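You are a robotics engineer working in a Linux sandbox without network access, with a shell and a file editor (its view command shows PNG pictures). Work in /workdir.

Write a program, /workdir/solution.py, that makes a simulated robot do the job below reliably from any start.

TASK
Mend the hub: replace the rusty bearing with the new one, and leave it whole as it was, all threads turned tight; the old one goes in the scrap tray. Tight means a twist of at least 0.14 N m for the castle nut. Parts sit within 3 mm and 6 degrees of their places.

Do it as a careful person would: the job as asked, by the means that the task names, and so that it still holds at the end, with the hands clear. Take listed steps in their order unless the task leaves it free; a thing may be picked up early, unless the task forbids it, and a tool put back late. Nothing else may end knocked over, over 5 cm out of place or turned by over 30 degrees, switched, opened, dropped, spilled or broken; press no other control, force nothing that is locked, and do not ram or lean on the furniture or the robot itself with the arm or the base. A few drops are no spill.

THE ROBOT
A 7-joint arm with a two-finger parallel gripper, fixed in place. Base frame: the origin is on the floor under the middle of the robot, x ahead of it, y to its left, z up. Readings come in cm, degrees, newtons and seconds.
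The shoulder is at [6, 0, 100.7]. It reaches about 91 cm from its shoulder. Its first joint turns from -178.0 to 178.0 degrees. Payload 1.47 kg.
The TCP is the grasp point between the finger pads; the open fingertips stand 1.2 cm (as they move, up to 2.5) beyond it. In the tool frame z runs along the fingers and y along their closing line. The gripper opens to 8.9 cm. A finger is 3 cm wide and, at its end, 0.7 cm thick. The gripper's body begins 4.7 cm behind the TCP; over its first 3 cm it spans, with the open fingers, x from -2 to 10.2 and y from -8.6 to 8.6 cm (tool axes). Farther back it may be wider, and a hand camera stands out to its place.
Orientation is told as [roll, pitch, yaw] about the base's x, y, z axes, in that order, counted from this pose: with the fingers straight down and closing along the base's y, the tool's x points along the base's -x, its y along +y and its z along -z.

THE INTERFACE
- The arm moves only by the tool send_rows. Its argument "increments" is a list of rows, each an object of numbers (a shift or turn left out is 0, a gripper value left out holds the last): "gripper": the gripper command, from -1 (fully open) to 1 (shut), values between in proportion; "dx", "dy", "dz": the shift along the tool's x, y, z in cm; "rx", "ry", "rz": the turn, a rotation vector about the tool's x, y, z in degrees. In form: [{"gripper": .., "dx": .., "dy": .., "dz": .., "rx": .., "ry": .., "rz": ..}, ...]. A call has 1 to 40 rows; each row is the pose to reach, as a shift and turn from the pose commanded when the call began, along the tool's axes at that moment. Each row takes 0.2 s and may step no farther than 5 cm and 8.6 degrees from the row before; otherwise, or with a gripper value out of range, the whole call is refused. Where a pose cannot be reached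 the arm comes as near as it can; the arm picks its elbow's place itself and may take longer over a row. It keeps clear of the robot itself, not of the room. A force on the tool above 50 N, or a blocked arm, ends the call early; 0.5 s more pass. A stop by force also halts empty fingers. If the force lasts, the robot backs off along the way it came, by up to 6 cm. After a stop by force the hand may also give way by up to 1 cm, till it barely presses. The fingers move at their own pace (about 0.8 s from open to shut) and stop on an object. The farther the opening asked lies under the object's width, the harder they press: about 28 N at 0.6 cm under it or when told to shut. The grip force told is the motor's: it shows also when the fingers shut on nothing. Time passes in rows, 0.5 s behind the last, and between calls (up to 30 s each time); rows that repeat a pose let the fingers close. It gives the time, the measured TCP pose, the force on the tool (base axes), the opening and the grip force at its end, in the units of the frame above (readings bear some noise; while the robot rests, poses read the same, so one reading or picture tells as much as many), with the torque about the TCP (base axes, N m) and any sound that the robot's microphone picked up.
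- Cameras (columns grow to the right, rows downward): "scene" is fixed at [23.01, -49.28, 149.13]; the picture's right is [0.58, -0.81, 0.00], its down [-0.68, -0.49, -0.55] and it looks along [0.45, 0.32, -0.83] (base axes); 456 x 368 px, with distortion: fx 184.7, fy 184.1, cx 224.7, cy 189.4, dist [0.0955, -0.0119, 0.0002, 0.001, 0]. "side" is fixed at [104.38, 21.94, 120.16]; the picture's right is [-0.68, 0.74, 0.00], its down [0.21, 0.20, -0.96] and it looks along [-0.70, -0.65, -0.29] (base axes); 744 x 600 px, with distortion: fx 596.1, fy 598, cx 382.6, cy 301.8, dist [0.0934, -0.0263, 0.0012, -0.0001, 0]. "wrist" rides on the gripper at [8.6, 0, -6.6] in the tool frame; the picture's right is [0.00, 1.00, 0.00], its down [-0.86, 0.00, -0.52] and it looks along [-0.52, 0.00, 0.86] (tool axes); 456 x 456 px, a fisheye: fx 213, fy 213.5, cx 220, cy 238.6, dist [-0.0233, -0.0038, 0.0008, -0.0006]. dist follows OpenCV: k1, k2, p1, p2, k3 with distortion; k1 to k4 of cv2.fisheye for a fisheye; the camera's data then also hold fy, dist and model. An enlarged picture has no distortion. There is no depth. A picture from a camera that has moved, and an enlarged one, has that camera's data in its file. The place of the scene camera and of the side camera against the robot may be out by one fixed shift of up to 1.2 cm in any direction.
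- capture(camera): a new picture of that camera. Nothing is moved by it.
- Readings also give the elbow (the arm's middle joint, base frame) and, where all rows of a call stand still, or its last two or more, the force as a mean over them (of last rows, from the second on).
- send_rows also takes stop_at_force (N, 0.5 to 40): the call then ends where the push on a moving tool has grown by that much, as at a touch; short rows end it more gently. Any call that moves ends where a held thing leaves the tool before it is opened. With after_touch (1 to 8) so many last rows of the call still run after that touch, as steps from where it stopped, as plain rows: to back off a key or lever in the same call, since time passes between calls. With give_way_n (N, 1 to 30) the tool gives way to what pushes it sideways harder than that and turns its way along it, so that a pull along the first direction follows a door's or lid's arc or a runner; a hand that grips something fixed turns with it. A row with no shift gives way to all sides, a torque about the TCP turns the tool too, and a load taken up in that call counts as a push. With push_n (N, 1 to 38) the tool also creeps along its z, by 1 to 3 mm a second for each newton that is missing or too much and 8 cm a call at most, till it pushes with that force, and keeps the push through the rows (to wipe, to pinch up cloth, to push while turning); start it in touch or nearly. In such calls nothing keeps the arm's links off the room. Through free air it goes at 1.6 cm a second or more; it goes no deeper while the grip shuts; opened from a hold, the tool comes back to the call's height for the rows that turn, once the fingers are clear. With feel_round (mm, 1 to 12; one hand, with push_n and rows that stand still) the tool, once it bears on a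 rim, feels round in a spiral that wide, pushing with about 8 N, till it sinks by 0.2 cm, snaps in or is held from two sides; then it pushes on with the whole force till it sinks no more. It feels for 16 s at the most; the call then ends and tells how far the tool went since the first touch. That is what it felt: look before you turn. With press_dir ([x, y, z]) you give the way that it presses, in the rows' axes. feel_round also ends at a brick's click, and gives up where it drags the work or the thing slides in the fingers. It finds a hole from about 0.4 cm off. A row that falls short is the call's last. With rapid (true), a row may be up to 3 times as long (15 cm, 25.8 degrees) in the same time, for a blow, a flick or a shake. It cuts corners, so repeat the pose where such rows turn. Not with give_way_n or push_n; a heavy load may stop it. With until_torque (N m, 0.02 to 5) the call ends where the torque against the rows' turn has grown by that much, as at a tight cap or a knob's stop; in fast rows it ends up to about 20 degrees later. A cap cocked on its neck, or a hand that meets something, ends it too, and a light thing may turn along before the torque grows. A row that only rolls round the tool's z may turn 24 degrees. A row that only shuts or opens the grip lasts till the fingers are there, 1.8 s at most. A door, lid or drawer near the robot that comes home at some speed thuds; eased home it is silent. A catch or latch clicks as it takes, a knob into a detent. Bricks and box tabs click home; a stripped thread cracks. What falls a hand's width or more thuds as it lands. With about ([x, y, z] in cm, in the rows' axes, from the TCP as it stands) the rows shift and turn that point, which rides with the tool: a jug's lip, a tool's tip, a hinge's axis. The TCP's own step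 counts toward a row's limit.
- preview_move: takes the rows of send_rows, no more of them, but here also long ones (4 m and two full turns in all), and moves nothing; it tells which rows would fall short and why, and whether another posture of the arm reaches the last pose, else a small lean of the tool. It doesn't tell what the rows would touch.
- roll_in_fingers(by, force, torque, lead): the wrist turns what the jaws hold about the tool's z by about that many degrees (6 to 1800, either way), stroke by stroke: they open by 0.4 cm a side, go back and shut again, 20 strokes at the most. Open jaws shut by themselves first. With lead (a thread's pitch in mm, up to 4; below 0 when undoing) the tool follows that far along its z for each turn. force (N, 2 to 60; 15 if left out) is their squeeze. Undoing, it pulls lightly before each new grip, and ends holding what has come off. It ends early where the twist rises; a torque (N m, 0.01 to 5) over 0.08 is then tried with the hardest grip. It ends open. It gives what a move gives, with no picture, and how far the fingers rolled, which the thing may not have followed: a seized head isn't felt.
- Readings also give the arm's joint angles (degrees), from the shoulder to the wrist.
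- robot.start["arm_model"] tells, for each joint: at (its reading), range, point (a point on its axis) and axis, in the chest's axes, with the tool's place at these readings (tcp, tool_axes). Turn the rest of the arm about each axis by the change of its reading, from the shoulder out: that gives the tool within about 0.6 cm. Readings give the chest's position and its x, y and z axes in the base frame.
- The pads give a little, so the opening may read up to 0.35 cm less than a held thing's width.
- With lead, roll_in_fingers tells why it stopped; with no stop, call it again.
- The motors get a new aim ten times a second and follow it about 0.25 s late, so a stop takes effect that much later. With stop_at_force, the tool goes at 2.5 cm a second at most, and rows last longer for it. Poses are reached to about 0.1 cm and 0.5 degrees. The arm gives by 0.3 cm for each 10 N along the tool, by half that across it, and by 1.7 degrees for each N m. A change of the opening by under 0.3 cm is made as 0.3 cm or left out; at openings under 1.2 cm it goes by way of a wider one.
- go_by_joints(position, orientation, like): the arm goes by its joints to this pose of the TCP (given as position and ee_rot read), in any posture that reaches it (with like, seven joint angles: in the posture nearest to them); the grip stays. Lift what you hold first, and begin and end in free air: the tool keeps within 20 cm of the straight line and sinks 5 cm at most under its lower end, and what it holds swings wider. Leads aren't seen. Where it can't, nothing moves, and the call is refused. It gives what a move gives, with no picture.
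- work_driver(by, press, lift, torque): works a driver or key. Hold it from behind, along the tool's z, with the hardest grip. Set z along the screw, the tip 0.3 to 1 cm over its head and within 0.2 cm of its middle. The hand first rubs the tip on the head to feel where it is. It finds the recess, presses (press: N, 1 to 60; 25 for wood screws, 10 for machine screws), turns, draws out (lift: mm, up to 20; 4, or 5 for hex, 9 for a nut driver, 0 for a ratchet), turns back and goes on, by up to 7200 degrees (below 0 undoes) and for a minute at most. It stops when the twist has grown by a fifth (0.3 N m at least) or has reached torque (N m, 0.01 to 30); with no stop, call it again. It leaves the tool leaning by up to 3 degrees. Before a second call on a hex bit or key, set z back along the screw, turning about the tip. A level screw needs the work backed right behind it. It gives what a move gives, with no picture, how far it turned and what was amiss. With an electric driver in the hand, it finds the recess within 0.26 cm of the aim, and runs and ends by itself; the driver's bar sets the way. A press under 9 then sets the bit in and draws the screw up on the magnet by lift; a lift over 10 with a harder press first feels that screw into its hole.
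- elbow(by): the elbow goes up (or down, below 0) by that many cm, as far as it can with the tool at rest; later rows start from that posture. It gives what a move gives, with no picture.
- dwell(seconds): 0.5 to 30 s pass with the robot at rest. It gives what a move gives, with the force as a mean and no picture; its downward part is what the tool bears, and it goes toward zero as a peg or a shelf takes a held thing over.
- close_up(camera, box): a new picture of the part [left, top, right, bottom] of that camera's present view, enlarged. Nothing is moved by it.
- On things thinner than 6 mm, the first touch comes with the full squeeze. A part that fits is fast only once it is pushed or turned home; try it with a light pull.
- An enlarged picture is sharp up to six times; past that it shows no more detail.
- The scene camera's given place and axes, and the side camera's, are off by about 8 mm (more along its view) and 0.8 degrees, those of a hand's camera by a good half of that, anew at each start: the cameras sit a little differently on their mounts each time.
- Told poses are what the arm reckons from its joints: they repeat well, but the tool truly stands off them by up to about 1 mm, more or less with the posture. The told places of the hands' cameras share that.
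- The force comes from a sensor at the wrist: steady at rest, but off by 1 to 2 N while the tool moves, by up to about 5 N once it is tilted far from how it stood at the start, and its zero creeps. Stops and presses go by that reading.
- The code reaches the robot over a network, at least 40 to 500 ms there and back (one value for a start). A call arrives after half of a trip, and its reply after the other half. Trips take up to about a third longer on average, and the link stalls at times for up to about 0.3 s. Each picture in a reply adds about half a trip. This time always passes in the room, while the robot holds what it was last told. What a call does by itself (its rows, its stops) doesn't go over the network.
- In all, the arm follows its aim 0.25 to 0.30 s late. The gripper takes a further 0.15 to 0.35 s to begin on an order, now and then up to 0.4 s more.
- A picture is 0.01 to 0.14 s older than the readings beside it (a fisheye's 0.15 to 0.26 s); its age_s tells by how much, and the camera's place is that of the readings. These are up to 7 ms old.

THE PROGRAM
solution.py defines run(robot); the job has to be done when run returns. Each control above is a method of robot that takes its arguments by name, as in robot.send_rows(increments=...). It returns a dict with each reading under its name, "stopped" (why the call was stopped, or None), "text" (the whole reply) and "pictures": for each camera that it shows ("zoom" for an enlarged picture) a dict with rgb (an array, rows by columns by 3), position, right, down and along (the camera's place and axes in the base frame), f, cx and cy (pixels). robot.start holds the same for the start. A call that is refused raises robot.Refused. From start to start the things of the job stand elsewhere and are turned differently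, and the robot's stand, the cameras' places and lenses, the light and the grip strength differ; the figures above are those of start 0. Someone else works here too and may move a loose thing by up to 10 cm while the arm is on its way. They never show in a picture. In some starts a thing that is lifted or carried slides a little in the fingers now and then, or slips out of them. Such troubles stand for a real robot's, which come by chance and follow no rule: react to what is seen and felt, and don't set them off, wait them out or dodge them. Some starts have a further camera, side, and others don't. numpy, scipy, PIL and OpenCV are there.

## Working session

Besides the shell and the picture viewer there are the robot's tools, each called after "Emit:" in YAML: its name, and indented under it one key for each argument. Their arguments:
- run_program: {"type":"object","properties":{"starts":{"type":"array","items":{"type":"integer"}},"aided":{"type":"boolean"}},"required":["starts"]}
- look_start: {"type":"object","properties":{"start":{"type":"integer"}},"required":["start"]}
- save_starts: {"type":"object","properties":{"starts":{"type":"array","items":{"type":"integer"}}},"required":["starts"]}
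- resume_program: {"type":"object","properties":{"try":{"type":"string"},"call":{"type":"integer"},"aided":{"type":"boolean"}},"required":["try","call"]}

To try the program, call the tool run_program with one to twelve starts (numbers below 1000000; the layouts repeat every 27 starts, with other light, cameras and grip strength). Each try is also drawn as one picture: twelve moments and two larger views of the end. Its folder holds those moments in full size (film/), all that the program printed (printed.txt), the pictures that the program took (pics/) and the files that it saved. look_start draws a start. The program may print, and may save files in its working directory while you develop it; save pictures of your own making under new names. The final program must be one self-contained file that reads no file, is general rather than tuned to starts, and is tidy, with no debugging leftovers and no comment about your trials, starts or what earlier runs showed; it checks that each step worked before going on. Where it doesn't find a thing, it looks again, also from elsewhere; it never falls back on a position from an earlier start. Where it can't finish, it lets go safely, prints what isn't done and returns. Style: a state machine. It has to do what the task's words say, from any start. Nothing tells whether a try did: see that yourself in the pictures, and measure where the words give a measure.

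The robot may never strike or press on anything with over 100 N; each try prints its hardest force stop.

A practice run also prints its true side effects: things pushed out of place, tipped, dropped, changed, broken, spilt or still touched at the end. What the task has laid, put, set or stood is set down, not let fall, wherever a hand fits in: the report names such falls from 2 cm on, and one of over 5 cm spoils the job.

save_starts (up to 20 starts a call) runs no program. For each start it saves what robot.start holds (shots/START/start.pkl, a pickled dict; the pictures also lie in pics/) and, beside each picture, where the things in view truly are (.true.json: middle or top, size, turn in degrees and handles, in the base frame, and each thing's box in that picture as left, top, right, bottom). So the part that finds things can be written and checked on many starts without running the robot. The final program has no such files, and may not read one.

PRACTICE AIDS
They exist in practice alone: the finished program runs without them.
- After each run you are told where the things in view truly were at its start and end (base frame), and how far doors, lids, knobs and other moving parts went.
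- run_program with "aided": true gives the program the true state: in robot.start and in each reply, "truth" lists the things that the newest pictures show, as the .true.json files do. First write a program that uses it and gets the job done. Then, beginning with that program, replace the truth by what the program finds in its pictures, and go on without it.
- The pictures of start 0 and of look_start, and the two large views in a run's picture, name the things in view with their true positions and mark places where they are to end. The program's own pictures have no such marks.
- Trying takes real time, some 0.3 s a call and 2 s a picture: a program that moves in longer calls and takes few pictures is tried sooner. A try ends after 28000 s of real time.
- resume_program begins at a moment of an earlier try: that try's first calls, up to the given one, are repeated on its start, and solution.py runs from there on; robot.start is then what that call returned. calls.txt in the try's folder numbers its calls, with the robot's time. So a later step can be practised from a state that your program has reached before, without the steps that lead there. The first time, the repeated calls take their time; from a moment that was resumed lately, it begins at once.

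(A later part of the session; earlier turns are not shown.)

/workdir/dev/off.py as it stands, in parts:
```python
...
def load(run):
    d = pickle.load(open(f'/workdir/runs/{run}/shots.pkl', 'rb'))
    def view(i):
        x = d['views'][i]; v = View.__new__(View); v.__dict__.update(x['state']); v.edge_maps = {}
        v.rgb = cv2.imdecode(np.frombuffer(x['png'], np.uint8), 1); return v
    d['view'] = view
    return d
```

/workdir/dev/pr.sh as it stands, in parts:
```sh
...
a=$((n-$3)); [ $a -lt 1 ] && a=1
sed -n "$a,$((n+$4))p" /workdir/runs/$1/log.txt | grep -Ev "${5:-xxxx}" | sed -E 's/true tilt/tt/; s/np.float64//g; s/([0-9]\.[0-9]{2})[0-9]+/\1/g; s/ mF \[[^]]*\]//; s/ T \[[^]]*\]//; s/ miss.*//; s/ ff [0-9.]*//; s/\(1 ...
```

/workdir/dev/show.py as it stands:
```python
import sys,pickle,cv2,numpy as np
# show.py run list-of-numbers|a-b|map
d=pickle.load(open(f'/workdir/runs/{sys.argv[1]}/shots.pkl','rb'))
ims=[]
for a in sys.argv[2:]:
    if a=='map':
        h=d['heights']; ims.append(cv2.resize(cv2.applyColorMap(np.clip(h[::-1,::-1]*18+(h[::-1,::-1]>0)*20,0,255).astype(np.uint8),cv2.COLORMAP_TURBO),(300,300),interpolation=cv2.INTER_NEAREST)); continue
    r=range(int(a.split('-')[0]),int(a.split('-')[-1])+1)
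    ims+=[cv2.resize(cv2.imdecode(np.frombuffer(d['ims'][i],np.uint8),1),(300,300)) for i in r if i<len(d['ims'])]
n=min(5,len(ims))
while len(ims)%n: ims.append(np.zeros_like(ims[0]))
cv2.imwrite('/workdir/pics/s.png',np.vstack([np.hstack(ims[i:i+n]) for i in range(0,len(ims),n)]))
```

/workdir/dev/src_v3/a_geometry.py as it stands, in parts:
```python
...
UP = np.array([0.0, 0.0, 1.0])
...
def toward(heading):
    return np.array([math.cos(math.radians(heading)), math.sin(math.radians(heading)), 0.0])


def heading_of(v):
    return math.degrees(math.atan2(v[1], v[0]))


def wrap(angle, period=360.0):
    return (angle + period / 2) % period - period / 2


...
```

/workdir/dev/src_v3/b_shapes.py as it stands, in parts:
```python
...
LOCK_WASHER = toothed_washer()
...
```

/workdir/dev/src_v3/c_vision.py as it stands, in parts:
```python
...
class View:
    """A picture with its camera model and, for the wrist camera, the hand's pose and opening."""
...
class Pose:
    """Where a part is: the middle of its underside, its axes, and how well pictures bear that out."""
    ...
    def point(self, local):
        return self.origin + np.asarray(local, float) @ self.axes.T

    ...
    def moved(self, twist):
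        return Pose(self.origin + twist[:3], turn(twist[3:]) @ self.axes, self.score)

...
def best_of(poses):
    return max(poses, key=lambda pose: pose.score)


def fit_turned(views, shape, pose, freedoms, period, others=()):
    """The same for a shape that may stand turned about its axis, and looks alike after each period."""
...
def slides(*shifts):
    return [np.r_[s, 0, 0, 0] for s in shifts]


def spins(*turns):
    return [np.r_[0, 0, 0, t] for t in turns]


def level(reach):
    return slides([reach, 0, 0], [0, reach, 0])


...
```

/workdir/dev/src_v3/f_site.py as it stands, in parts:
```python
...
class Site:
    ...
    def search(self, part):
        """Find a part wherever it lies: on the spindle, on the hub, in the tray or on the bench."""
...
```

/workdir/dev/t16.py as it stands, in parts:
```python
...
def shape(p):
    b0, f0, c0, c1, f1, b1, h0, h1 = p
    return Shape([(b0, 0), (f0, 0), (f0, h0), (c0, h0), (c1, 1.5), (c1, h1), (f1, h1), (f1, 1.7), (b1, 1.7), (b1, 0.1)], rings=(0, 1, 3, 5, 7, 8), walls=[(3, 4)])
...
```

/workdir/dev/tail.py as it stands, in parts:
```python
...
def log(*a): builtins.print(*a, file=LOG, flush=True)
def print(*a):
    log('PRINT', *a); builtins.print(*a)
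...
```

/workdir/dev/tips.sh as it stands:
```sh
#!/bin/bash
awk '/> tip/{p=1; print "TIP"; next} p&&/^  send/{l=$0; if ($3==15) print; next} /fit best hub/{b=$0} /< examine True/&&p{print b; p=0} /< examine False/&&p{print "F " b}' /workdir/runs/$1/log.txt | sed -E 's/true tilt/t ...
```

Emit:
run_program:
  starts: [180,181,182,1003,2011,3022,4035,5047,6058,7069,8080,9091]

```text
start 180: the program ran to its end; ended at 1075 s after 481 calls; force stops 0; side effects: none; picture: runs/079_start180/film.png
truly, at the start (base frame, cm): new bearing middle [48.1, -7.6, 74.8], turned -155.0 degrees; flanged hub body middle [63.0, 25.0, 80.6], turned -90.0 degrees; dust cap middle [63.0, 25.0, 85.5], turned -90.0 degrees; scrap top [64.3, 1.1, 74.4], turned -131.0 degrees; finned cylinder middle [37.0, 15.0, 77.3], turned 0.0 degrees
truly, at the end (base frame, cm): new bearing middle [63.0, 25.0, 78.2], turned -155.0 degrees; flanged hub body middle [63.0, 25.0, 80.6], turned -90.0 degrees; dust cap middle [63.0, 25.0, 85.5], turned -90.0 degrees; rusty bearing middle [64.3, 1.0, 75.2], turned -119.0 degrees; scrap top [64.3, 1.1, 74.4], turned -131.0 degrees; finned cylinder middle [37.0, 15.0, 77.3], turned 0.0 degrees; copper head gasket middle [41.0, 49.0, 74.1], turned -80.0 degrees
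The hub is mended.

start 181: the program ran to its end; ended at 1064 s after 460 calls; force stops 0; side effects: none; picture: runs/079_start181/film.png
truly, at the start (base frame, cm): new bearing middle [52.8, 7.1, 74.8], turned 33.0 degrees; flanged hub body middle [63.0, 20.0, 80.6], turned -90.0 degrees; dust cap middle [63.0, 20.0, 85.5], turned -90.0 degrees; scrap top [64.7, -3.6, 74.4], turned -175.0 degrees; finned cylinder middle [37.0, 10.0, 77.3], turned 0.0 degrees; scrap tray middle [64.7, -3.6, 75.5], turned -175.0 degrees
truly, at the end (base frame, cm): new bearing middle [63.0, 20.0, 78.2], turned -57.0 degrees; flanged hub body middle [63.1, 20.0, 80.6], turned -90.0 degrees; dust cap middle [63.1, 20.0, 85.5], turned -90.0 degrees; rusty bearing middle [64.8, -3.6, 75.2], turned 0.0 degrees; scrap top [64.7, -3.6, 74.4], turned -175.0 degrees; finned cylinder middle [37.0, 10.0, 77.3], turned 0.0 degrees; copper head gasket middle [41.0, 44.0, 74.1], turned -80.0 degrees
The hub is mended.

start 182: the program ran to its end; ended at 1426 s after 583 calls; force stops 0; side effects: none; picture: runs/079_start182/film.png
truly, at the start (base frame, cm): new bearing middle [47.6, -2.3, 74.8], turned 3.0 degrees; flanged hub body middle [63.0, 20.0, 80.6], turned -90.0 degrees; dust cap middle [63.0, 20.0, 85.5], turned -90.0 degrees; scrap top [60.9, 2.3, 74.4], turned 101.0 degrees; finned cylinder middle [37.0, 10.0, 77.3], turned 0.0 degrees; scrap tray middle [60.9, 2.3, 75.5], turned 101.0 degrees
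truly, at the end (base frame, cm): new bearing middle [63.0, 20.0, 78.2], turned -22.0 degrees; flanged hub body middle [63.1, 20.1, 80.6], turned -92.0 degrees; dust cap middle [63.1, 20.1, 85.5], turned -98.0 degrees; rusty bearing middle [61.1, 2.4, 75.2], turned -87.0 degrees; scrap top [60.9, 2.3, 74.4], turned 101.0 degrees; finned cylinder middle [37.0, 10.0, 77.3], turned 0.0 degrees; copper head gasket middle [41.0, 44.0, 74.1], turned -80.0 degrees; scrap tray middle [60.9, 2.3, 75.5], turned 101.0 degrees
Trouble with lifting the hub off: the part slipped out of the fingers
Trouble with laying the rusty bearing in the scrap tray: the part slipped out of the fingers
Trouble with pressing the dust cap on: the fingers did not close on the dust cap
The hub is mended.

start 1003: the program ran to its end; ended at 986 s after 491 calls; force stops 0; side effects: none; picture: runs/079_start1003/film.png
truly, at the start (base frame, cm): new bearing middle [35.8, -45.8, 74.8], turned 92.0 degrees; flanged hub body middle [62.2, -33.9, 80.6], turned -135.0 degrees; dust cap middle [62.2, -33.9, 85.5], turned -135.0 degrees; scrap top [49.2, -53.6, 74.4], turned -132.0 degrees
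truly, at the end (base frame, cm): new bearing middle [62.2, -34.0, 78.2], turned 91.0 degrees; flanged hub body middle [62.3, -34.0, 80.6], turned -136.0 degrees; dust cap middle [62.3, -34.0, 85.5], turned -135.0 degrees; rusty bearing middle [49.4, -53.6, 75.2], turned -134.0 degrees; scrap top [49.2, -53.6, 74.4], turned -132.0 degrees; finned cylinder middle [36.8, -22.6, 77.3], turned -45.0 degrees; copper head gasket middle [63.7, -1.4, 74.1], turned -125.0 degrees
The hub is mended.

start 2011: the program ran to its end; ended at 1241 s after 575 calls; force stops 0; side effects: none; picture: runs/079_start2011/film.png
truly, at the start (base frame, cm): new bearing middle [39.8, -40.1, 74.8], turned 76.0 degrees; flanged hub body middle [58.7, -37.5, 80.6], turned -135.0 degrees; dust cap middle [58.7, -37.5, 85.5], turned -135.0 degrees; scrap top [48.5, -49.2, 74.4], turned 116.0 degrees; finned cylinder middle [33.2, -26.2, 77.3], turned -45.0 degrees; scrap tray middle [48.5, -49.2, 75.5], turned 116.0 degrees
truly, at the end (base frame, cm): new bearing middle [58.7, -37.5, 78.2], turned 44.0 degrees; flanged hub body middle [58.7, -37.6, 80.6], turned -135.0 degrees; dust cap middle [58.7, -37.6, 85.5], turned -135.0 degrees; rusty bearing middle [48.5, -49.2, 75.2], turned -71.0 degrees; scrap top [48.5, -49.2, 74.4], turned 116.0 degrees; finned cylinder middle [33.2, -26.2, 77.3], turned -45.0 degrees; copper head gasket middle [60.1, -4.9, 74.1], turned -125.0 degrees
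Trouble with laying the rusty bearing in the scrap tray: the part slipped out of the fingers
Trouble with seating the new bearing: the fingers did not close on the new bearing
The hub is mended.

start 3022: the program ran to its end; ended at 3564 s after 2414 calls; force stops 0; side effects: none; picture: runs/079_start3022/film.png
truly, at the start (base frame, cm): new bearing middle [53.8, -17.4, 74.8], turned -36.0 degrees; flanged hub body middle [65.8, -30.4, 80.6], turned -135.0 degrees; dust cap middle [65.8, -30.4, 85.5], turned -135.0 degrees; scrap top [50.1, -45.8, 74.4], turned -165.0 degrees; finned cylinder middle [40.3, -19.1, 77.3], turned -45.0 degrees; scrap tray middle [50.1, -45.8, 75.5], turned -165.0 degrees
truly, at the end (base frame, cm): new bearing middle [65.8, -30.4, 78.2], turned 8.0 degrees; flanged hub body middle [65.8, -30.4, 80.6], turned -135.0 degrees; outer bearing middle [65.8, -30.4, 84.0], turned -133.0 degrees; spindle washer middle [65.8, -30.4, 85.0], turned -138.0 degrees; toothed lock washer middle [68.5, -33.8, 79.7], turned -133.0 degrees; castle nut middle [61.5, -10.1, 74.8], turned 45.0 degrees; dust cap middle [51.3, -28.4, 76.2], turned -135.0 degrees; rusty bearing middle [50.1, -45.6, 75.2], turned -165.0 degrees; scrap top [50.1, -45.8, 74.4], turned -165.0 degrees; finned cylinder middle [40.3, -19.1, 77.3], turned -45.0 degrees; copper head gasket middle [67.2, 2.2, 74.1], turned -125.0 degrees
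Trouble with putting the outer bearing and the washers back: the toothed washer was not found
Trouble with putting the outer bearing and the washers back: the toothed washer was not found
Trouble with putting the outer bearing and the washers back: the toothed washer was not found
Trouble with putting the outer bearing and the washers back: the toothed washer was not found
Trouble with putting the outer bearing and the washers back: the toothed washer was not found
Trouble with putting the outer bearing and the washers back: the toothed washer was not found
Trouble with putting the outer bearing and the washers back: the toothed washer was not found
Trouble with putting the outer bearing and the washers back: the toothed washer was not found
Trouble with putting the outer bearing and the washers back: the toothed washer was not found
Trouble with putting the outer bearing and the washers back: the toothed washer was not found
Trouble with putting the outer bearing and the washers back: the toothed washer was not found
Trouble with putting the outer bearing and the washers back: the toothed washer was not found
Trouble with putting the outer bearing and the washers back: the toothed washer was not found
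Trouble with putting the outer bearing and the washers back: the toothed washer was not found
Trouble with putting the outer bearing and the washers back: the toothed washer was not found
Trouble with putting the outer bearing and the washers back: the toothed washer was not found
Trouble with putting the outer bearing and the washers back: the toothed washer was not found
Trouble with putting the outer bearing and the washers back: the toothed washer was not found
Trouble with putting the outer bearing and the washers back: the toothed washer was not found
Trouble with putting the outer bearing and the washers back: the toothed washer was not found
Trouble with putting the outer bearing and the washers back: the toothed washer was not found
Trouble with putting the outer bearing and the washers back: the toothed washer was not found
Trouble with putting the outer bearing and the washers back: the toothed washer was not found
Trouble with putting the outer bearing and the washers back: the toothed washer was not found
Not done: putting the outer bearing and the washers back; putting the castle nut back; tightening the castle nut; pressing the dust cap on; making sure that the rusty bearing is still in the tray

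start 4035: the program ran to its end; ended at 1201 s after 558 calls; force stops 0; side effects: none; picture: runs/079_start4035/film.png
truly, at the start (base frame, cm): new bearing middle [53.7, 5.4, 74.8], turned 170.0 degrees; flanged hub body middle [63.0, 20.0, 80.6], turned -90.0 degrees; dust cap middle [63.0, 20.0, 85.5], turned -90.0 degrees; scrap top [68.5, 4.4, 74.4], turned 59.0 degrees; finned cylinder middle [37.0, 10.0, 77.3], turned 0.0 degrees
truly, at the end (base frame, cm): new bearing middle [63.0, 20.0, 78.2], turned 110.0 degrees; flanged hub body middle [63.0, 20.0, 80.6], turned -90.0 degrees; dust cap middle [63.0, 20.0, 85.5], turned -89.0 degrees; rusty bearing middle [68.3, 4.5, 75.2], turned -118.0 degrees; scrap top [68.5, 4.4, 74.4], turned 59.0 degrees; finned cylinder middle [37.0, 10.0, 77.3], turned 0.0 degrees; copper head gasket middle [41.0, 44.0, 74.1], turned -80.0 degrees
Trouble with putting the castle nut back: the fingers did not close on the castle nut
The hub is mended.

start 5047: the program ran to its end; ended at 970 s after 477 calls; force stops 0; side effects: none; picture: runs/079_start5047/film.png
truly, at the start (base frame, cm): new bearing middle [53.8, -17.4, 74.8], turned -36.0 degrees; flanged hub body middle [65.8, -30.4, 80.6], turned -135.0 degrees; dust cap middle [65.8, -30.4, 85.5], turned -135.0 degrees; scrap top [50.1, -45.8, 74.4], turned -165.0 degrees; finned cylinder middle [40.3, -19.1, 77.3], turned -45.0 degrees; scrap tray middle [50.1, -45.8, 75.5], turned -165.0 degrees
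truly, at the end (base frame, cm): new bearing middle [65.8, -30.4, 78.2], turned 9.0 degrees; flanged hub body middle [65.9, -30.5, 80.6], turned -136.0 degrees; dust cap middle [65.9, -30.5, 85.5], turned -135.0 degrees; rusty bearing middle [50.1, -45.6, 75.2], turned -165.0 degrees; scrap top [50.1, -45.8, 74.4], turned -165.0 degrees; finned cylinder middle [40.3, -19.1, 77.3], turned -45.0 degrees; copper head gasket middle [67.2, 2.2, 74.1], turned -125.0 degrees
The hub is mended.

start 6058: the program ran to its end; ended at 1155 s after 472 calls; force stops 0; side effects: none; picture: runs/079_start6058/film.png
truly, at the start (base frame, cm): new bearing middle [43.8, -31.6, 74.8], turned -38.0 degrees; flanged hub body middle [65.8, -30.4, 80.6], turned -135.0 degrees; dust cap middle [65.8, -30.4, 85.5], turned -135.0 degrees; scrap top [55.3, -42.9, 74.4], turned -148.0 degrees; finned cylinder middle [40.3, -19.1, 77.3], turned -45.0 degrees; scrap tray middle [55.3, -42.9, 75.5], turned -148.0 degrees
truly, at the end (base frame, cm): new bearing middle [65.8, -30.4, 78.2], turned -113.0 degrees; flanged hub body middle [65.8, -30.4, 80.6], turned -135.0 degrees; dust cap middle [65.8, -30.4, 85.5], turned -135.0 degrees; rusty bearing middle [55.3, -43.0, 75.2], turned -133.0 degrees; scrap top [55.3, -42.9, 74.4], turned -148.0 degrees; finned cylinder middle [40.3, -19.1, 77.3], turned -45.0 degrees; copper head gasket middle [67.2, 2.2, 74.1], turned -125.0 degrees
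The hub is mended.

start 7069: the program ran to its end; ended at 1049 s after 490 calls; force stops 0; side effects: none; picture: runs/079_start7069/film.png
truly, at the start (base frame, cm): new bearing middle [55.9, -32.7, 74.8], turned 122.0 degrees; flanged hub body middle [69.3, -26.9, 80.6], turned -135.0 degrees; dust cap middle [69.3, -26.9, 85.5], turned -135.0 degrees; scrap top [49.9, -47.3, 74.4], turned -118.0 degrees; finned cylinder middle [43.8, -15.6, 77.3], turned -45.0 degrees
truly, at the end (base frame, cm): new bearing middle [69.3, -26.9, 78.2], turned 92.0 degrees; flanged hub body middle [69.3, -26.9, 80.6], turned -136.0 degrees; dust cap middle [69.3, -26.9, 85.5], turned -135.0 degrees; rusty bearing middle [49.9, -47.1, 75.2], turned -105.0 degrees; scrap top [49.9, -47.3, 74.4], turned -118.0 degrees; finned cylinder middle [43.8, -15.6, 77.3], turned -45.0 degrees; copper head gasket middle [70.7, 5.7, 74.1], turned -125.0 degrees
The hub is mended.

start 8080: the program ran to its end; ended at 1122 s after 528 calls; force stops 0; side effects: none; picture: runs/079_start8080/film.png
truly, at the start (base frame, cm): new bearing middle [37.9, -49.6, 74.8], turned 101.0 degrees; flanged hub body middle [65.8, -30.4, 80.6], turned -135.0 degrees; dust cap middle [65.8, -30.4, 85.5], turned -135.0 degrees; scrap top [55.1, -49.4, 74.4], turned -135.0 degrees; finned cylinder middle [40.3, -19.1, 77.3], turned -45.0 degrees
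truly, at the end (base frame, cm): new bearing middle [65.8, -30.4, 78.2], turned 101.0 degrees; flanged hub body middle [65.8, -30.4, 80.6], turned -135.0 degrees; dust cap middle [65.8, -30.4, 85.5], turned -134.0 degrees; rusty bearing middle [55.3, -49.4, 75.2], turned -134.0 degrees; scrap top [55.1, -49.4, 74.4], turned -135.0 degrees; finned cylinder middle [40.3, -19.1, 77.3], turned -45.0 degrees; copper head gasket middle [67.2, 2.2, 74.1], turned -125.0 degrees
Trouble with unscrewing the castle nut: the part slipped out of the fingers
The hub is mended.

start 9091: the program ran to its end; ended at 1151 s after 480 calls; force stops 0; side effects: none; picture: runs/079_start9091/film.png
truly, at the start (base frame, cm): new bearing middle [52.8, 7.1, 74.8], turned 33.0 degrees; flanged hub body middle [63.0, 20.0, 80.6], turned -90.0 degrees; dust cap middle [63.0, 20.0, 85.5], turned -90.0 degrees; scrap top [64.7, -3.6, 74.4], turned -175.0 degrees; finned cylinder middle [37.0, 10.0, 77.3], turned 0.0 degrees
truly, at the end (base frame, cm): new bearing middle [63.1, 20.0, 78.2], turned -56.0 degrees; flanged hub body middle [63.1, 20.0, 80.6], turned -90.0 degrees; dust cap middle [63.1, 20.0, 85.5], turned -91.0 degrees; rusty bearing middle [64.7, -3.7, 75.2], turned 0.0 degrees; scrap top [64.7, -3.6, 74.4], turned -175.0 degrees; finned cylinder middle [37.0, 10.0, 77.3], turned 0.0 degrees; copper head gasket middle [41.0, 44.0, 74.1], turned -80.0 degrees
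The hub is mended.
```

```bash
cd /workdir; sed -n '/STATE take_hub_off/,/PRINT/p' runs/079_start3022/log.txt | sed -E 's/ mF \[[^]]*\]//;  s/ ff [0-9.]*//; s/ j \[[^]]*\]//; s/np.float64//g; s/([0-9]\.[0-9]{2})[0-9]+/\1/g; s/ miss.*//; s/ +/ /g' | cut -c1-130 | awk '/STATE scrap/{skip=1} /STATE put_hub_on/{skip=0} skip{next} /check_grasp/{n++; if(n%4!=0) next} /^ send [0-9]* t/{next} /preview|fit examine/{next} {print}' | head -130
```

```text
STATE take_hub_off t 346.9
 > pick hub 0.0 t 346.9
 > straddle hub 0.0 t 346.9
 > see_axis 0.0 t 346.9
 fit best spindle s 0.60 [ 65.7 -30.39 74. ] moved [-0.03 0.01 0. ] tilt 0 yaw 0 #33
 foot [ 65.71 -30.39 74. ] heading -45.01 mount [ 0.19 0.6 -0.71 -0.16 -0.11 -0.01]
 > choose_way hub 0.0 t 352.2
 < choose_way Way(heading=(-45.01), tilt=0, spare=1.6)
 send 6 7 t: 355.8 p [65.76,-30.4,89.63] r [0.0,0.0,135.1] F [0.0,0.5,0.2] T [-0.07,0.01,0.01] w 7.04 
 fit best hub s 0.43 [ 65.63 -30.33 77.31] moved [-0.11 0.09 -0.09] tilt 0 yaw -45 #34
 send 14 4 t: 366.1 p [65.69,-30.32,83.5] r [0.0,0.0,135.0] F [-0.1,0.4,0.2] T [-0.06,0.0,0.01] w 7.04 
 send 8 3 t: 368.3 p [65.7,-30.36,82.56] r [0.0,0.0,135.0] F [0.0,0.3,0.3] T [-0.04,0.01,0.01] w 7.04 
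 > lift t 374.1
 fit check_grasp hub s 0.44 [ 65.67 -30.27 88.4 ] moved [-0.01 0.01 0. ] tilt 0 yaw -45 #35
 > choose_place [16] 0 0.0 t 377.9
 < choose_place (array([ 29.74, -29.42, 74. ]), -45.01)
 > descend [ 29.74 -29.42 74. ] -45.01 [1] t 377.9
 send 2 8.0 t: 388.3 p [29.85,-29.55,84.0] r [0.0,0.0,135.0] F [0.3,0.5,-5.9] T [-0.08,0.06,0.01] w 5.47 
 send 10 7.0 t: 390.9 p [29.86,-29.52,82.86] r [0.0,0.0,135.0] F [0.0,-0.1,-5.9] T [0.01,0.02,0.0] w 5.47 
 fit check_grasp hub s 0.43 [ 29.83 -29.49 77.56] moved [ 0.01 -0.01 0.01] tilt 0 yaw -45 #36
 send 6 8.0 t: 396.7 p [29.72,-29.52,80.53] r [0.0,0.0,135.0] F [0.1,0.5,-5.5] T [-0.07,0.03,0.01] w 5.47 
 send 15 7.0 t: 399.9 p [29.7,-29.49,79.13] r [0.0,0.0,135.0] F [0.4,0.6,-5.9] T [-0.1,0.07,0.01] w 5.47 stopped in row 13: TOUCH 
 fit check_grasp hub s 0.40 [ 29.71 -29.49 73.86] moved [ 0.05 -0.04 -0. ] tilt 1 yaw -45 #37
 < descend -0.11
 > release t 401.1
 fit best hub s 0.46 [ 29.71 -29.55 74. ] moved [ 0.02 -0.09 0. ] tilt 0 yaw -45 #38
STATE put_hub_on t 579.3
 > see_axis 0.0 t 579.3
 fit best spindle s 0.44 [ 65.7 -30.4 74. ] moved [-0.06 0.04 0. ] tilt 0 yaw 0 #59
 foot [ 65.7 -30.4 74. ] heading -45.01 mount [ 0.19 0.6 -0.71 -0.16 -0.11 -0.01]
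 > pick hub 0.0 t 582.4
 > straddle hub 0.0 t 582.4
 > choose_way hub 0.0 t 582.4
 < choose_way Way(heading=(-45.08), tilt=0.0, spare=1.6)
 send 13 7 t: 589.1 p [29.69,-29.56,86.2] r [0.1,0.0,135.3] F [0.1,0.2,0.1] T [-0.02,0.03,0.0] w 7.07 
 fit best hub s 0.45 [ 29.72 -29.55 74. ] moved [ 0.02 -0. 0. ] tilt 0 yaw -45 #60
 send 13 4 t: 599.5 p [29.76,-29.52,80.17] r [-0.2,0.0,135.1] F [0.0,0.4,-0.1] T [-0.06,0.03,0.01] w 7.07 
 send 8 3 t: 601.7 p [29.77,-29.57,79.14] r [-0.2,0.0,135.1] F [0.3,0.2,-0.1] T [-0.03,0.05,0.01] w 7.07 
 > lift t 608.0
 fit check_grasp hub s 0.46 [ 29.69 -29.56 78.81] moved [ 0.04 -0.02 -0.08] tilt 1 yaw -45 #61
 > mount [ 65.7 -30.4 74. ] 3.4 t 610.8
 > descend [ 65.7 -30.4 77.4] -44.95 [5] (-12.0, 58.0) t 610.8
 send 7 7.0 t: 622.3 p [65.72,-30.23,92.89] r [-0.1,0.0,135.2] F [0.2,0.3,-6.2] T [-0.03,0.04,0.01] w 5.47 
 fit check_grasp hub s 0.44 [ 65.77 -30.26 87.56] moved [ 0.05 -0.04 -0.08] tilt 1 yaw -45 #62
 send 5 8.0 t: 630.8 p [65.65,-30.37,90.99] r [0.1,-0.1,134.9] F [0.4,0.3,-6.0] T [-0.04,0.08,0.0] w 5.47 
 send 10 7.0 t: 633.4 p [65.69,-30.37,89.83] r [0.1,-0.1,134.9] F [0.5,0.0,-5.9] T [0.0,0.08,0.01] w 5.47 
 fit check_grasp hub s 0.44 [ 65.7 -30.44 84.44] moved [ 0.05 -0.04 -0.07] tilt 1 yaw -46 #63
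 send 4 8.0 t: 641.5 p [65.76,-30.35,88.48] r [-0.2,0.5,135.4] F [-0.4,0.3,-6.0] T [-0.04,-0.03,0.01] w 5.47 
 send 10 7.0 t: 644.1 p [65.68,-30.36,87.34] r [-0.2,0.4,135.4] F [-0.1,0.0,-6.1] T [0.0,0.0,0.0] w 5.47 
 fit check_grasp hub s 0.44 [ 65.78 -30.46 81.94] moved [ 0.04 -0.03 -0.08] tilt 1 yaw -45 #64
 fit fit_turned washer s 0.40 [ 65.53 -30.14 89.5 ] moved [-0.18 0.27 0. ] tilt 0 yaw -45 #65
 fit best lock s 0.55 [ 65.76 -30.41 89.8 ] moved [ 0.06 -0. 0. ] tilt 0 yaw -40 #65
 send 3 8.0 t: 648.0 p [65.81,-30.45,86.45] r [-0.2,0.5,135.4] F [-0.1,0.2,-5.8] T [-0.01,-0.01,0.0] w 5.47 
 send 10 7.0 t: 650.6 p [65.73,-30.47,85.2] r [-0.2,0.5,135.4] F [-0.1,0.2,-5.8] T [-0.02,0.01,0.0] w 5.47 
 fit check_grasp hub s 0.42 [ 65.81 -30.52 79.83] moved [ 0.04 -0.03 -0.06] tilt 1 yaw -45 #66
 fit fit_turned washer s 0.39 [ 65.58 -30.24 87.39] moved [-0.15 0.23 0. ] tilt 0 yaw -45 #67
 fit best lock s 0.54 [ 65.8 -30.5 87.69] moved [ 0.08 -0.03 0. ] tilt 0 yaw -40 #67
 send 10 7.0 t: 656.0 p [65.8,-30.49,84.01] r [-0.2,0.5,135.4] F [0.1,0.2,-5.4] T [-0.03,0.04,0.0] w 5.47 
 fit check_grasp hub s 0.43 [ 65.82 -30.54 78.77] moved [ 0. -0. 0.02] tilt 0 yaw -45 #68
 send 2 8.0 t: 659.5 p [65.71,-30.39,83.9] r [-0.2,0.5,135.4] F [0.0,0.2,-5.6] T [-0.03,0.03,0.01] w 5.47 
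 send 15 7.0 t: 662.8 p [65.73,-30.34,82.58] r [-0.2,0.4,135.4] F [-0.1,0.6,-4.4] T [-0.08,0.03,0.01] w 5.47 stopped in row 13: TO
 fit check_grasp hub s 0.42 [ 65.76 -30.39 77.29] moved [ 0.02 -0.02 0.07] tilt 0 yaw -45 #69
 < descend -0.18
 > release t 664.0
 > look_from_above hub Pose[ 65.7 -30.4 77.4] t 668.1
 fit best hub s 0.46 [ 65.81 -30.43 77.32] moved [ 0.11 -0.03 -0.08] tilt 0 yaw -45 #70
STATE complete_stack t 671.5
 > look_from_above spindle washer Pose[ 65.7 -30.4 84.9] t 671.5
 fit look spindle s 0.57 [ 65.76 -30.44 74. ] moved [ 0.06 -0.05 0. ] tilt 0 yaw 0 #71
 fit fit_turned washer s 0.67 [ 65.78 -30.42 84.89] moved [ 0.02 0.02 -0.01] tilt 0 yaw 0 #71
 > look_from_above toothed washer Pose[ 65.7 -30.4 85.2] t 674.4
 fit look spindle s 0.57 [ 65.75 -30.43 74. ] moved [ 0.05 -0.04 0. ] tilt 0 yaw 0 #72
 fit best lock s 0.19 [ 65.77 -30.41 84.99] moved [ 0.02 0.02 -0.21] tilt 0 yaw -15 #72
 fit look spindle s 0.66 [ 65.74 -30.45 74. ] moved [ 0.05 -0.06 0. ] tilt 0 yaw 0 #73
 fit best lock s 0.18 [ 65.74 -30.45 84.92] moved [-0. 0. -0.28] tilt 0 yaw 2 #73
 send 4 9 t: 689.5 p [65.71,-30.46,90.65] r [0.1,0.3,135.0] F [0.0,0.2,0.4] T [-0.03,0.02,0.0] w 2.21 
 send 18 8 t: 693.6 p [65.71,-30.44,88.2] r [0.1,0.3,135.0] F [-0.2,0.1,-0.2] T [-0.01,0.0,0.01] w 2.21 
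 send 4 9 t: 703.9 p [65.68,-30.38,90.67] r [-0.1,-0.1,-165.3] F [-0.2,0.3,0.3] T [-0.05,-0.01,0.01] w 2.21 
 send 18 8 t: 708.1 p [65.7,-30.34,88.17] r [-0.1,-0.2,-165.3] F [-0.2,0.3,0.4] T [-0.05,-0.01,0.01] w 2.21 
 > look_from_above spindle washer Pose[ 65.7 -30.4 84.9] t 708.1
 fit look spindle s 0.58 [ 65.77 -30.43 74. ] moved [ 0.07 -0.04 0. ] tilt 0 yaw 0 #74
 fit fit_turned washer s 0.67 [ 65.79 -30.41 84.9 ] moved [0.02 0.02 0. ] tilt 0 yaw 0 #74
 > look_from_above toothed washer Pose[ 65.7 -30.4 85.2] t 714.0
 fit look spindle s 0.59 [ 65.77 -30.43 74. ] moved [ 0.07 -0.04 0. ] tilt 0 yaw 0 #75
 fit best lock s 0.23 [ 65.79 -30.41 84.99] moved [ 0.02 0.02 -0.21] tilt 0 yaw 12 #75
 fit look spindle s 0.66 [ 65.77 -30.43 74. ] moved [ 0.07 -0.03 0. ] tilt 0 yaw 0 #76
 fit best lock s 0.21 [ 65.76 -30.42 84.92] moved [-0.01 0.01 -0.28] tilt 0 yaw 4 #76
 > search toothed washer t 722.0
 > look_from_above toothed washer Pose[ 65.7 -30.4 85.5] t 722.0
 fit look spindle s 0.58 [ 65.76 -30.45 74. ] moved [ 0.06 -0.06 0. ] tilt 0 yaw 0 #77
 fit best lock s 0.23 [ 65.78 -30.43 84.98] moved [ 0.02 0.02 -0.52] tilt 0 yaw 11 #77
 fit look spindle s 0.64 [ 65.77 -30.43 74. ] moved [ 0.07 -0.03 0. ] tilt 0 yaw 0 #78
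 fit best lock s 0.19 [ 65.76 -30.42 84.91] moved [-0. 0.01 -0.59] tilt 0 yaw 1 #78
 > survey t 733.0
 > see_tray [4] t 753.2
 < see_tray True
 tray [ 50.2 -45.57 74. ] 14.93 None
 > likely_places toothed washer blue t 753.2
 < likely_places []
 > survey ((-30, 0, 6, 24, 24), (0, 0, 30, 16, 24), (0, 0, 30, -16, 24 t 753.2
 > see_tray [7] t 768.2
 < see_tray True
 tray [ 50.18 -45.68 74. ] 14.03 None
 > likely_places toothed washer blue t 768.2
 < likely_places []
 > likely_places toothed washer thing t 768.2
 < likely_places [[46.2, -16.4, 74.0], [41.7, -11.4, 74.0]]
 > examine toothed washer [ 46.24 -16.42 74. ] t 768.2
 fit best lock s 0.04 [ 44.76 -16. 74.34] moved [-1.48 0.42 0.34] tilt 0 yaw 8 #86
 fit best lock s 0.04 [ 44.95 -16.24 74.12] moved [-1.32 0.15 -0.34] tilt 25 yaw -119 #86
 fit best lock s 0.04 [ 45.34 -16.49 74.8 ] moved [-0. 0. -0.] tilt 7 yaw -108 #86
 < examine False
 > examine toothed washer [ 41.74 -11.42 74. ] t 781.8
 fit best lock s 0.02 [ 41.32 -12.4 74.2 ] moved [-0.42 -0.98 0.2 ] tilt 0 yaw 7 #88
 fit best lock s 0.04 [ 41.34 -12.6 74.62] moved [-0.41 -1.22 0.14] tilt 25 yaw -80 #88
 fit best lock s 0.04 [ 41.33 -12.6 74.62] moved [0. 0. 0.] tilt 25 yaw -80 #88
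 < examine False
PRINT Trouble with putting the outer bearing and the washers back: the toothed washer was not found
```

```bash
cd /workdir; python dev/show.py 079_start3022 64-71 79-85
```

```text
(no output)
```

View /workdir/pics/s.png

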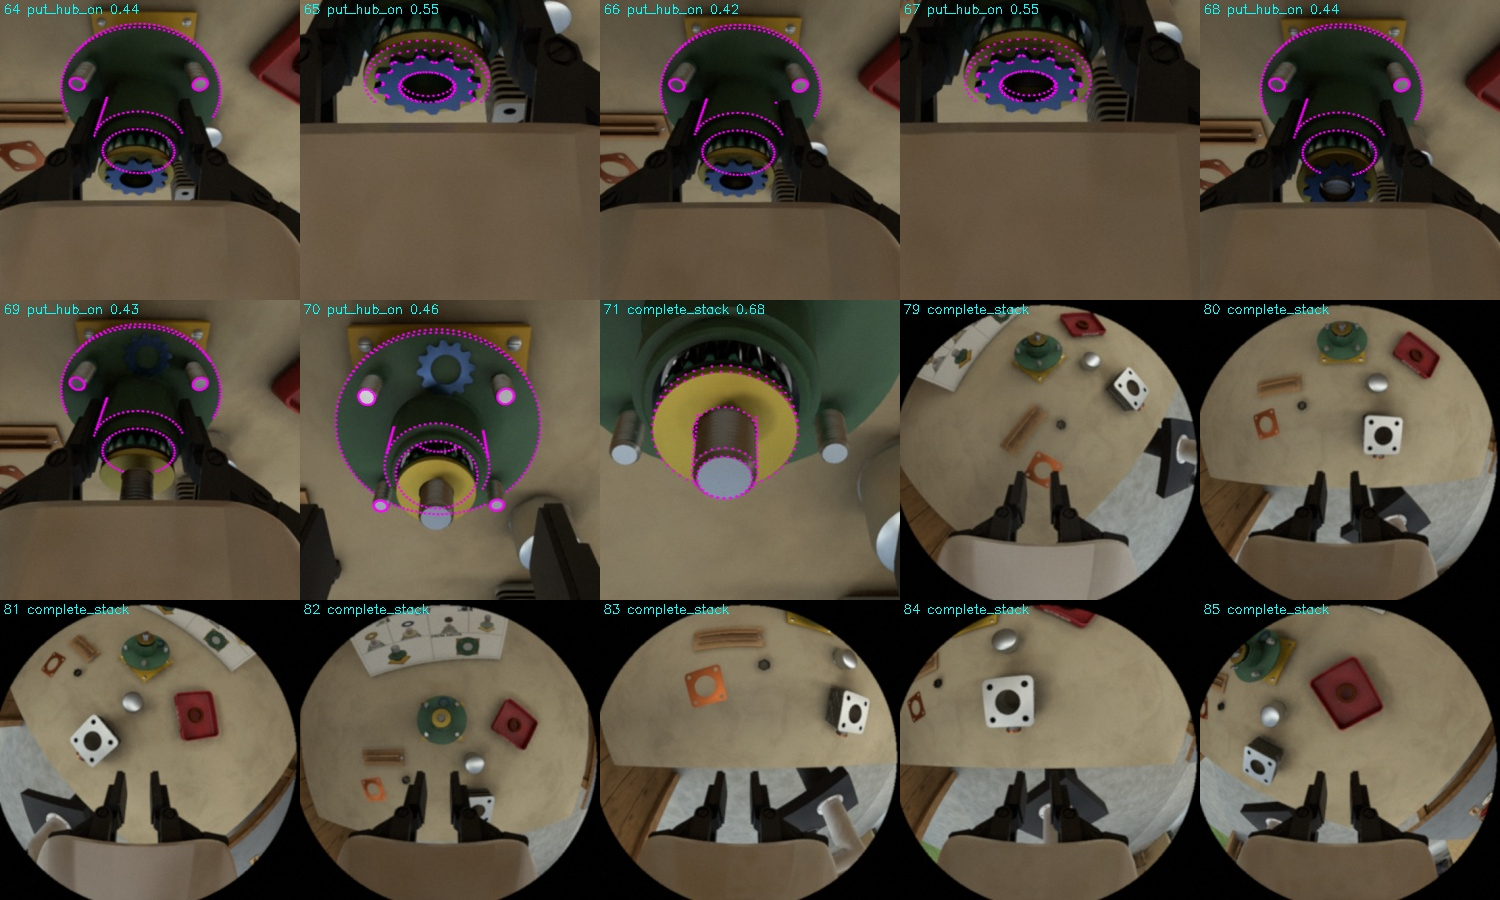

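```bash
cd /workdir; cat > /tmp/st.py <<'E'
import re,glob,numpy as np
num=r'\[\s*(-?[\d.]+)\s+(-?[\d.]+)\s+(-?[\d.]+)\s*\]'
rows=[]
for f in sorted(glob.glob('runs/07[5-9]*/log.txt')):
    L=open(f).read().split('STATE put_hub_on')
    if len(L)<2: continue
    L=L[-1].split('STATE complete_stack')[0].split('> mount')[-1].splitlines()
    g=lambda l:(float(re.search(r' s ([\d.]+)',l).group(1)),np.array(re.search(num,l).groups(),float))
    foot=np.array(re.search(num,L[0]).groups(),float)
    w=[i for i,l in enumerate(L) if 'fit_turned washer' in l]
    if not w: continue
    i=w[-1]; sw,W=g(L[i]); sl,K=g(L[i+1])
    hubs=[g(l)[1] for l in L[:i] if 'check_grasp' in l]; after=[g(l)[1] for l in L[i:] if 'check_grasp' in l]
    H=hubs[-2]; A=after[2]; F=after[-2]
    head=np.radians(float(re.search(r'\] (-?[\d.]+)',[l for l in L if '> descend' in l][0]).group(1)))
    R=np.array([[np.cos(head),np.sin(head)],[-np.sin(head),np.cos(head)]])
    r=lambda v:np.round(R@v[:2],2)
    print(f[5:-8].ljust(14),sw,sl,'W-K',r(W-K),'K-H',r(K-H),'thread-final',r(A-F),'foot-final',r(foot-F))
    rows.append(np.r_[r(W-K),r(K-H),r(A-F),r(foot-F)])
rows=np.array(rows); print(rows.mean(0).round(2), rows.std(0).round(2))
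E
python /tmp/st.py | sed 's/  */ /g'
```

```text
075_start114 0.414 0.576 W-K [0.01 0.03] K-H [0.08 0.15] thread-final [-0.07 -0.24] foot-final [-0.04 -0.07]
075_start16 0.359 0.533 W-K [-0.03 0.03] K-H [0.16 0.03] thread-final [-0.2 -0.01] foot-final [-0.02 0.01]
075_start20 0.454 0.638 W-K [-0.33 0.01] K-H [0.21 0.19] thread-final [-0.12 -0.23] foot-final [ 0.02 -0.03]
075_start3 0.432 0.575 W-K [-0.03 0.01] K-H [0.12 0.23] thread-final [-0.28 -0.27] foot-final [-0.08 -0.09]
076_start149 0.398 0.606 W-K [-0.03 -0.01] K-H [0.03 0.06] thread-final [-0.09 -0.12] foot-final [-0.15 -0.1 ]
076_start151 0.492 0.587 W-K [-0.04 0.01] K-H [0.16 0.06] thread-final [-0.1 -0.04] foot-final [ 0.05 -0.02]
076_start152 0.464 0.617 W-K [-0.01 0.02] K-H [ 0.03 -0.03] thread-final [ 0.01 -0.01] foot-final [ 0.08 -0.02]
076_start153 0.458 0.589 W-K [-0.01 0.01] K-H [0.07 0.13] thread-final [-0.09 -0.11] foot-final [-0.03 -0.05]
076_start154 0.442 0.601 W-K [-0. 0.03] K-H [0.15 0.04] thread-final [-0.09 -0. ] foot-final [0.02 0.02]
076_start155 0.425 0.553 W-K [-0.01 -0. ] K-H [0.08 0.07] thread-final [-0.06 -0.03] foot-final [-0.01 -0. ]
076_start16 0.311 0.49 W-K [-0.08 0.04] K-H [0.21 0.03] thread-final [-0.3 -0.04] foot-final [-0.04 -0.01]
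076_start20 0.436 0.598 W-K [-0.35 0.01] K-H [0.23 0.14] thread-final [ 0.04 -0.11] foot-final [ 0.1 -0.05]
077_start156 0.347 0.572 W-K [-0.48 -0. ] K-H [0.23 0.08] thread-final [-0.05 0.01] foot-final [-0.04 0.01]
077_start157 0.378 0.576 W-K [-0.05 0.04] K-H [0.11 0.29] thread-final [-0.16 -0.24] foot-final [-0.06 -0.03]
077_start158 0.411 0.561 W-K [-0.03 0.03] K-H [0.21 0.06] thread-final [-0.18 -0.13] foot-final [ 0.06 -0.05]
077_start159 0.439 0.6 W-K [-0.02 0.01] K-H [0.16 0.05] thread-final [-0.1 -0.06] foot-final [0.03 0.01]
077_start160 0.388 0.566 W-K [-0.03 -0. ] K-H [ 0.18 -0.01] thread-final [-0.14 -0. ] foot-final [-0.01 -0.03]
077_start161 0.416 0.572 W-K [-0.03 0.01] K-H [0.2 0.13] thread-final [-0.24 -0.21] foot-final [-0.07 -0.04]
077_start162 0.445 0.582 W-K [-0. 0.01] K-H [ 0.05 -0.05] thread-final [-0.04 -0.01] foot-final [ 0.01 -0.02]
077_start163 0.36 0.527 W-K [-0.05 0.02] K-H [0.11 0.1 ] thread-final [-0.11 -0.28] foot-final [-0. -0.09]
077_start164 0.423 0.555 W-K [-0.02 -0. ] K-H [0.18 0.08] thread-final [-0.1 0.04] foot-final [-0.02 0.03]
077_start165 0.418 0.535 W-K [-0.02 0.01] K-H [ 0.21 -0.07] thread-final [-0.24 0.03] foot-final [-0.08 -0.06]
077_start166 0.443 0.588 W-K [-0.03 0.01] K-H [0.19 0.08] thread-final [-0.22 -0.06] foot-final [-0.06 0.03]
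077_start167 0.427 0.616 W-K [-0.03 0.01] K-H [-0.03 -0.03] thread-final [0.03 0.13] foot-final [-0.04 -0. ]
078_start168 0.48 0.665 W-K [-0.35 0.01] K-H [0.18 0.03] thread-final [ 0.08 -0.07] foot-final [ 0.09 -0.03]
078_start169 0.429 0.597 W-K [-0.03 -0. ] K-H [0.17 0.11] thread-final [-0.17 -0.16] foot-final [-0.05 -0.02]
078_start170 0.459 0.618 W-K [-0.01 0.02] K-H [0.15 0.07] thread-final [-0.19 -0.04] foot-final [ 0. -0.01]
078_start171 0.422 0.536 W-K [0. 0.02] K-H [0.12 0.03] thread-final [-0.1 -0.07] foot-final [-0.01 0.02]
078_start172 0.404 0.594 W-K [-0.02 0.01] K-H [0.13 0.03] thread-final [-0.08 0. ] foot-final [0. 0.03]
078_start173 0.425 0.591 W-K [-0.03 0.02] K-H [0.12 0.01] thread-final [-0.11 -0.04] foot-final [ 0.03 -0.03]
078_start174 0.345 0.505 W-K [-0.09 0.03] K-H [0.3 0.06] thread-final [-0.18 -0.09] foot-final [ 0.05 -0.03]
078_start175 0.433 0.531 W-K [-0.02 0.02] K-H [0.21 0.03] thread-final [-0.09 -0.15] foot-final [ 0.01 -0.06]
078_start176 0.414 0.614 W-K [-0.03 0.01] K-H [0.13 0.02] thread-final [-0.11 -0.06] foot-final [ 0.01 -0.03]
078_start177 0.46 0.638 W-K [-0.4 0.01] K-H [0.13 0.11] thread-final [ 0.14 -0.12] foot-final [-0.01 0.01]
078_start178 0.384 0.532 W-K [-0.03 0.01] K-H [0.12 0.01] thread-final [-0.12 -0.04] foot-final [-0.01 0.01]
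078_start179 0.45 0.631 W-K [-0.01 0.01] K-H [0.22 0.12] thread-final [-0.16 -0.06] foot-final [-0.04 -0.01]
079_start1003 0.477 0.618 W-K [-0.36 -0.01] K-H [0.14 0.07] thread-final [-0.04 0.01] foot-final [-0.04 0.04]
079_start180 0.395 0.532 W-K [-0.02 0.01] K-H [0.14 0.07] thread-final [-0.14 -0.11] foot-final [ 0.03 -0.01]
079_start181 0.451 0.618 W-K [-0.01 0.02] K-H [0.11 0.03] thread-final [-0.13 -0.06] foot-final [-0.05 -0.02]
079_start182 0.459 0.608 W-K [-0.39 0.01] K-H [-0.05 -0.06] thread-final [0.29 0.09] foot-final [ 0.03 -0.01]
079_start2011 0.419 0.567 W-K [-0.02 0.02] K-H [0.11 0.02] thread-final [-0.22 0.13] foot-final [-0.06 0.02]
079_start3022 0.399 0.546 W-K [-0.34 0.03] K-H [0.03 0.01] thread-final [ 0.13 -0.08] foot-final [-0.06 -0.06]
079_start4035 0.437 0.621 W-K [-0.02 0.02] K-H [0.06 0.07] thread-final [-0.12 -0.04] foot-final [-0.04 -0.01]
079_start5047 0.438 0.596 W-K [-0.01 -0. ] K-H [ 0.06 -0.01] thread-final [-0.06 -0.04] foot-final [-0.02 -0.01]
079_start6058 0.429 0.598 W-K [-0.33 0.01] K-H [0.09 0.1 ] thread-final [ 0.08 -0.05] foot-final [-0.06 0.01]
079_start7069 0.431 0.585 W-K [-0.01 0.01] K-H [0.13 0.05] thread-final [-0.13 -0.04] foot-final [-0.05 0.02]
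079_start8080 0.465 0.65 W-K [-0.01 0.01] K-H [0.13 0.06] thread-final [-0.13 -0.12] foot-final [ 0. -0.06]
079_start9091 0.444 0.623 W-K [-0.03 0.02] K-H [ 0.15 -0.01] thread-final [-0.12 0.02] foot-final [-0.04 0.05]
[-0.09 0.01 0.13 0.06 -0.1 -0.07 -0.01 -0.02] [0.14 0.01 0.07 0.07 0.11 0.09 0.05 0.03]
```

```bash
cd /workdir; cat > /tmp/v.py <<'E'
import pickle,cv2,numpy as np,sys,re
out=[]
for r in ['079_start3022','079_start182','078_start177','078_start168','079_start9091','078_start172']:
    d=pickle.load(open(f'runs/{r}/shots.pkl','rb'))
    V=d['views']
    i=max(i for i,v in enumerate(V) if v['tag']=='put_hub_on' and any(f[0]=='lock' for f in v['fits']))
    col=[]
    for j in (i-1,i+1):
        im=cv2.imdecode(np.frombuffer(V[j]['png'],np.uint8),1)[:,:,::-1]; h=im.shape[0]
        c=im[int(.42*h):int(.72*h),int(.31*h):int(.65*h)]
        col.append(cv2.resize((255*(c/255.)**0.65).astype(np.uint8),(255,225),interpolation=cv2.INTER_CUBIC))
    out.append(np.vstack(col))
cv2.imwrite('pics/s.png',np.hstack(out))
E
python /tmp/v.py
```

```text
(no output)
```

View /workdir/pics/s.png

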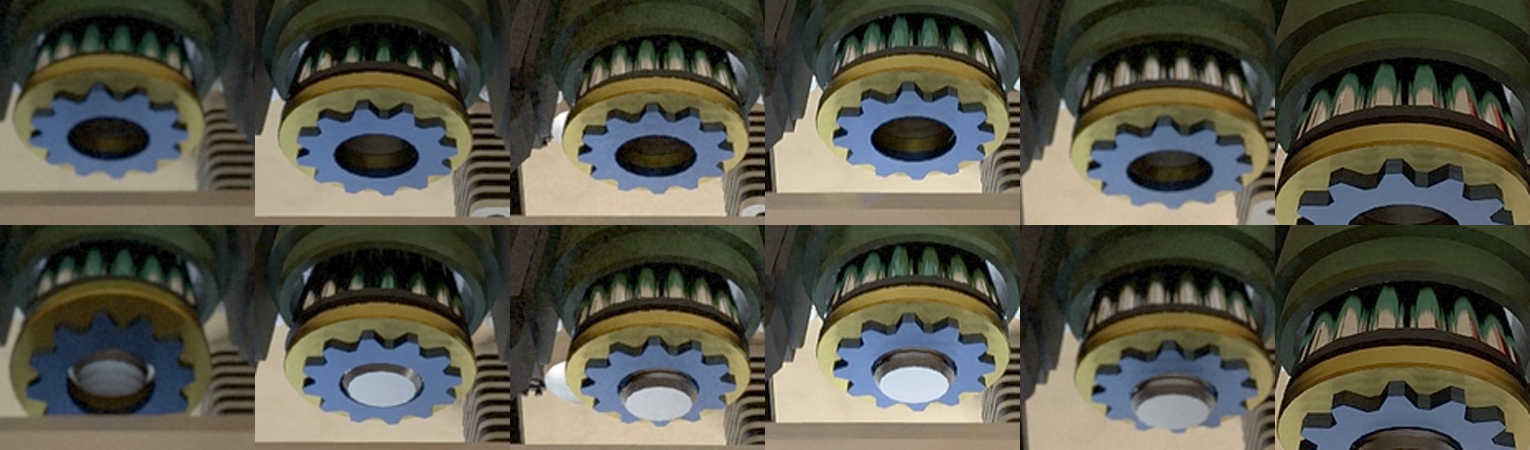

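```bash
cd /workdir; cat > dev/lockchk.py <<'E'
import pickle,cv2,numpy as np,sys,glob
exec(''.join(open(f).read() for f in sorted(glob.glob('/workdir/src/*.py'))))
def load(v):
    w=View.__new__(View); w.__dict__.update(v['state']); w.rgb=cv2.imdecode(np.frombuffer(v['png'],np.uint8),1); w.edge_maps={}; return w
for r in sorted(glob.glob('runs/07[89]_*')):
    d=pickle.load(open(f'{r}/shots.pkl','rb')); V=d['views']
    i=max(i for i,v in enumerate(V) if v['tag']=='put_hub_on' and any(f[0]=='lock' for f in v['fits']))
    out=[]
    for j in (i-1,i+1):
        v=V[j]; w=load(v); _,o,ax,s=max((f for f in v['fits'] if f[0]=='hub'),key=lambda f:f[3]); hub=Pose(o,ax)
        g=Pose(hub.point(7.8*UP),hub.axes)
        p=fit_turned([w],LOCK_WASHER,g,level(0.45),30)
        x,y,_=w.hand[1].T
        qs=[fit_turned([w],LOCK_WASHER,g.moved(np.r_[0,0,0.3,15*toward(a)]),level(0.45)+slides(0.2*UP)+spins(6*x,6*y),30) for a in range(0,360,60)]
        q=best_of(qs)
        out.append('%.2f | %.2f t%2.0f h%4.0f'%(p.score,q.score,q.tilt,wrap(heading_of(q.axes[:,2])-heading_of(x))))
    print(r[5:].ljust(14),' || '.join(out))
E
python dev/lockchk.py
```

```text
078_start168   0.58 | 0.53 t 4 h  -1 || 0.52 | 0.48 t13 h   3
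078_start169   0.59 | 0.39 t 5 h  39 || 0.48 | 0.46 t25 h-158
078_start170   0.58 | 0.46 t23 h-153 || 0.50 | 0.58 t24 h 151
078_start171   0.52 | 0.78 t19 h-180 || 0.39 | 0.36 t22 h 146
078_start172   0.60 | 0.48 t20 h-175 || 0.49 | 0.58 t17 h 180
078_start173   0.57 | 0.53 t23 h-174 || 0.45 | 0.38 t23 h 170
078_start174   0.59 | 0.40 t 3 h -78 || 0.45 | 0.35 t21 h-149
078_start175   0.50 | 0.46 t23 h-152 || 0.40 | 0.54 t25 h 152
078_start176   0.60 | 0.55 t22 h-176 || 0.49 | 0.45 t23 h-155
078_start177   0.59 | 0.45 t21 h-171 || 0.44 | 0.47 t22 h 159
078_start178   0.54 | 0.41 t22 h 154 || 0.36 | 0.26 t18 h   2
078_start179   0.61 | 0.54 t23 h-177 || 0.48 | 0.49 t24 h-159
079_start1003  0.53 | 0.53 t 1 h -61 || 0.51 | 0.47 t19 h -28
079_start180   0.53 | 0.56 t22 h 162 || 0.42 | 0.35 t17 h   6
079_start181   0.59 | 0.45 t22 h-179 || 0.45 | 0.52 t21 h 159
079_start182   0.58 | 0.48 t23 h-167 || 0.51 | 0.46 t 8 h  -7
079_start2011  0.55 | 0.69 t19 h-179 || 0.45 | 0.40 t22 h-157
079_start3022  0.50 | 0.51 t22 h-176 || 0.15 | 0.40 t12 h -14
079_start4035  0.60 | 0.41 t24 h-146 || 0.47 | 0.46 t23 h-146
079_start5047  0.59 | 0.49 t23 h-174 || 0.47 | 0.56 t22 h 160
079_start6058  0.54 | 0.53 t 1 h -69 || 0.47 | 0.41 t19 h -28
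079_start7069  0.55 | 0.47 t 2 h-124 || 0.45 | 0.47 t20 h 162
079_start8080  0.63 | 0.57 t 1 h -95 || 0.53 | 0.30 t13 h   5
079_start9091  0.56 | 0.43 t22 h 178 || 0.45 | 0.43 t24 h-147
```

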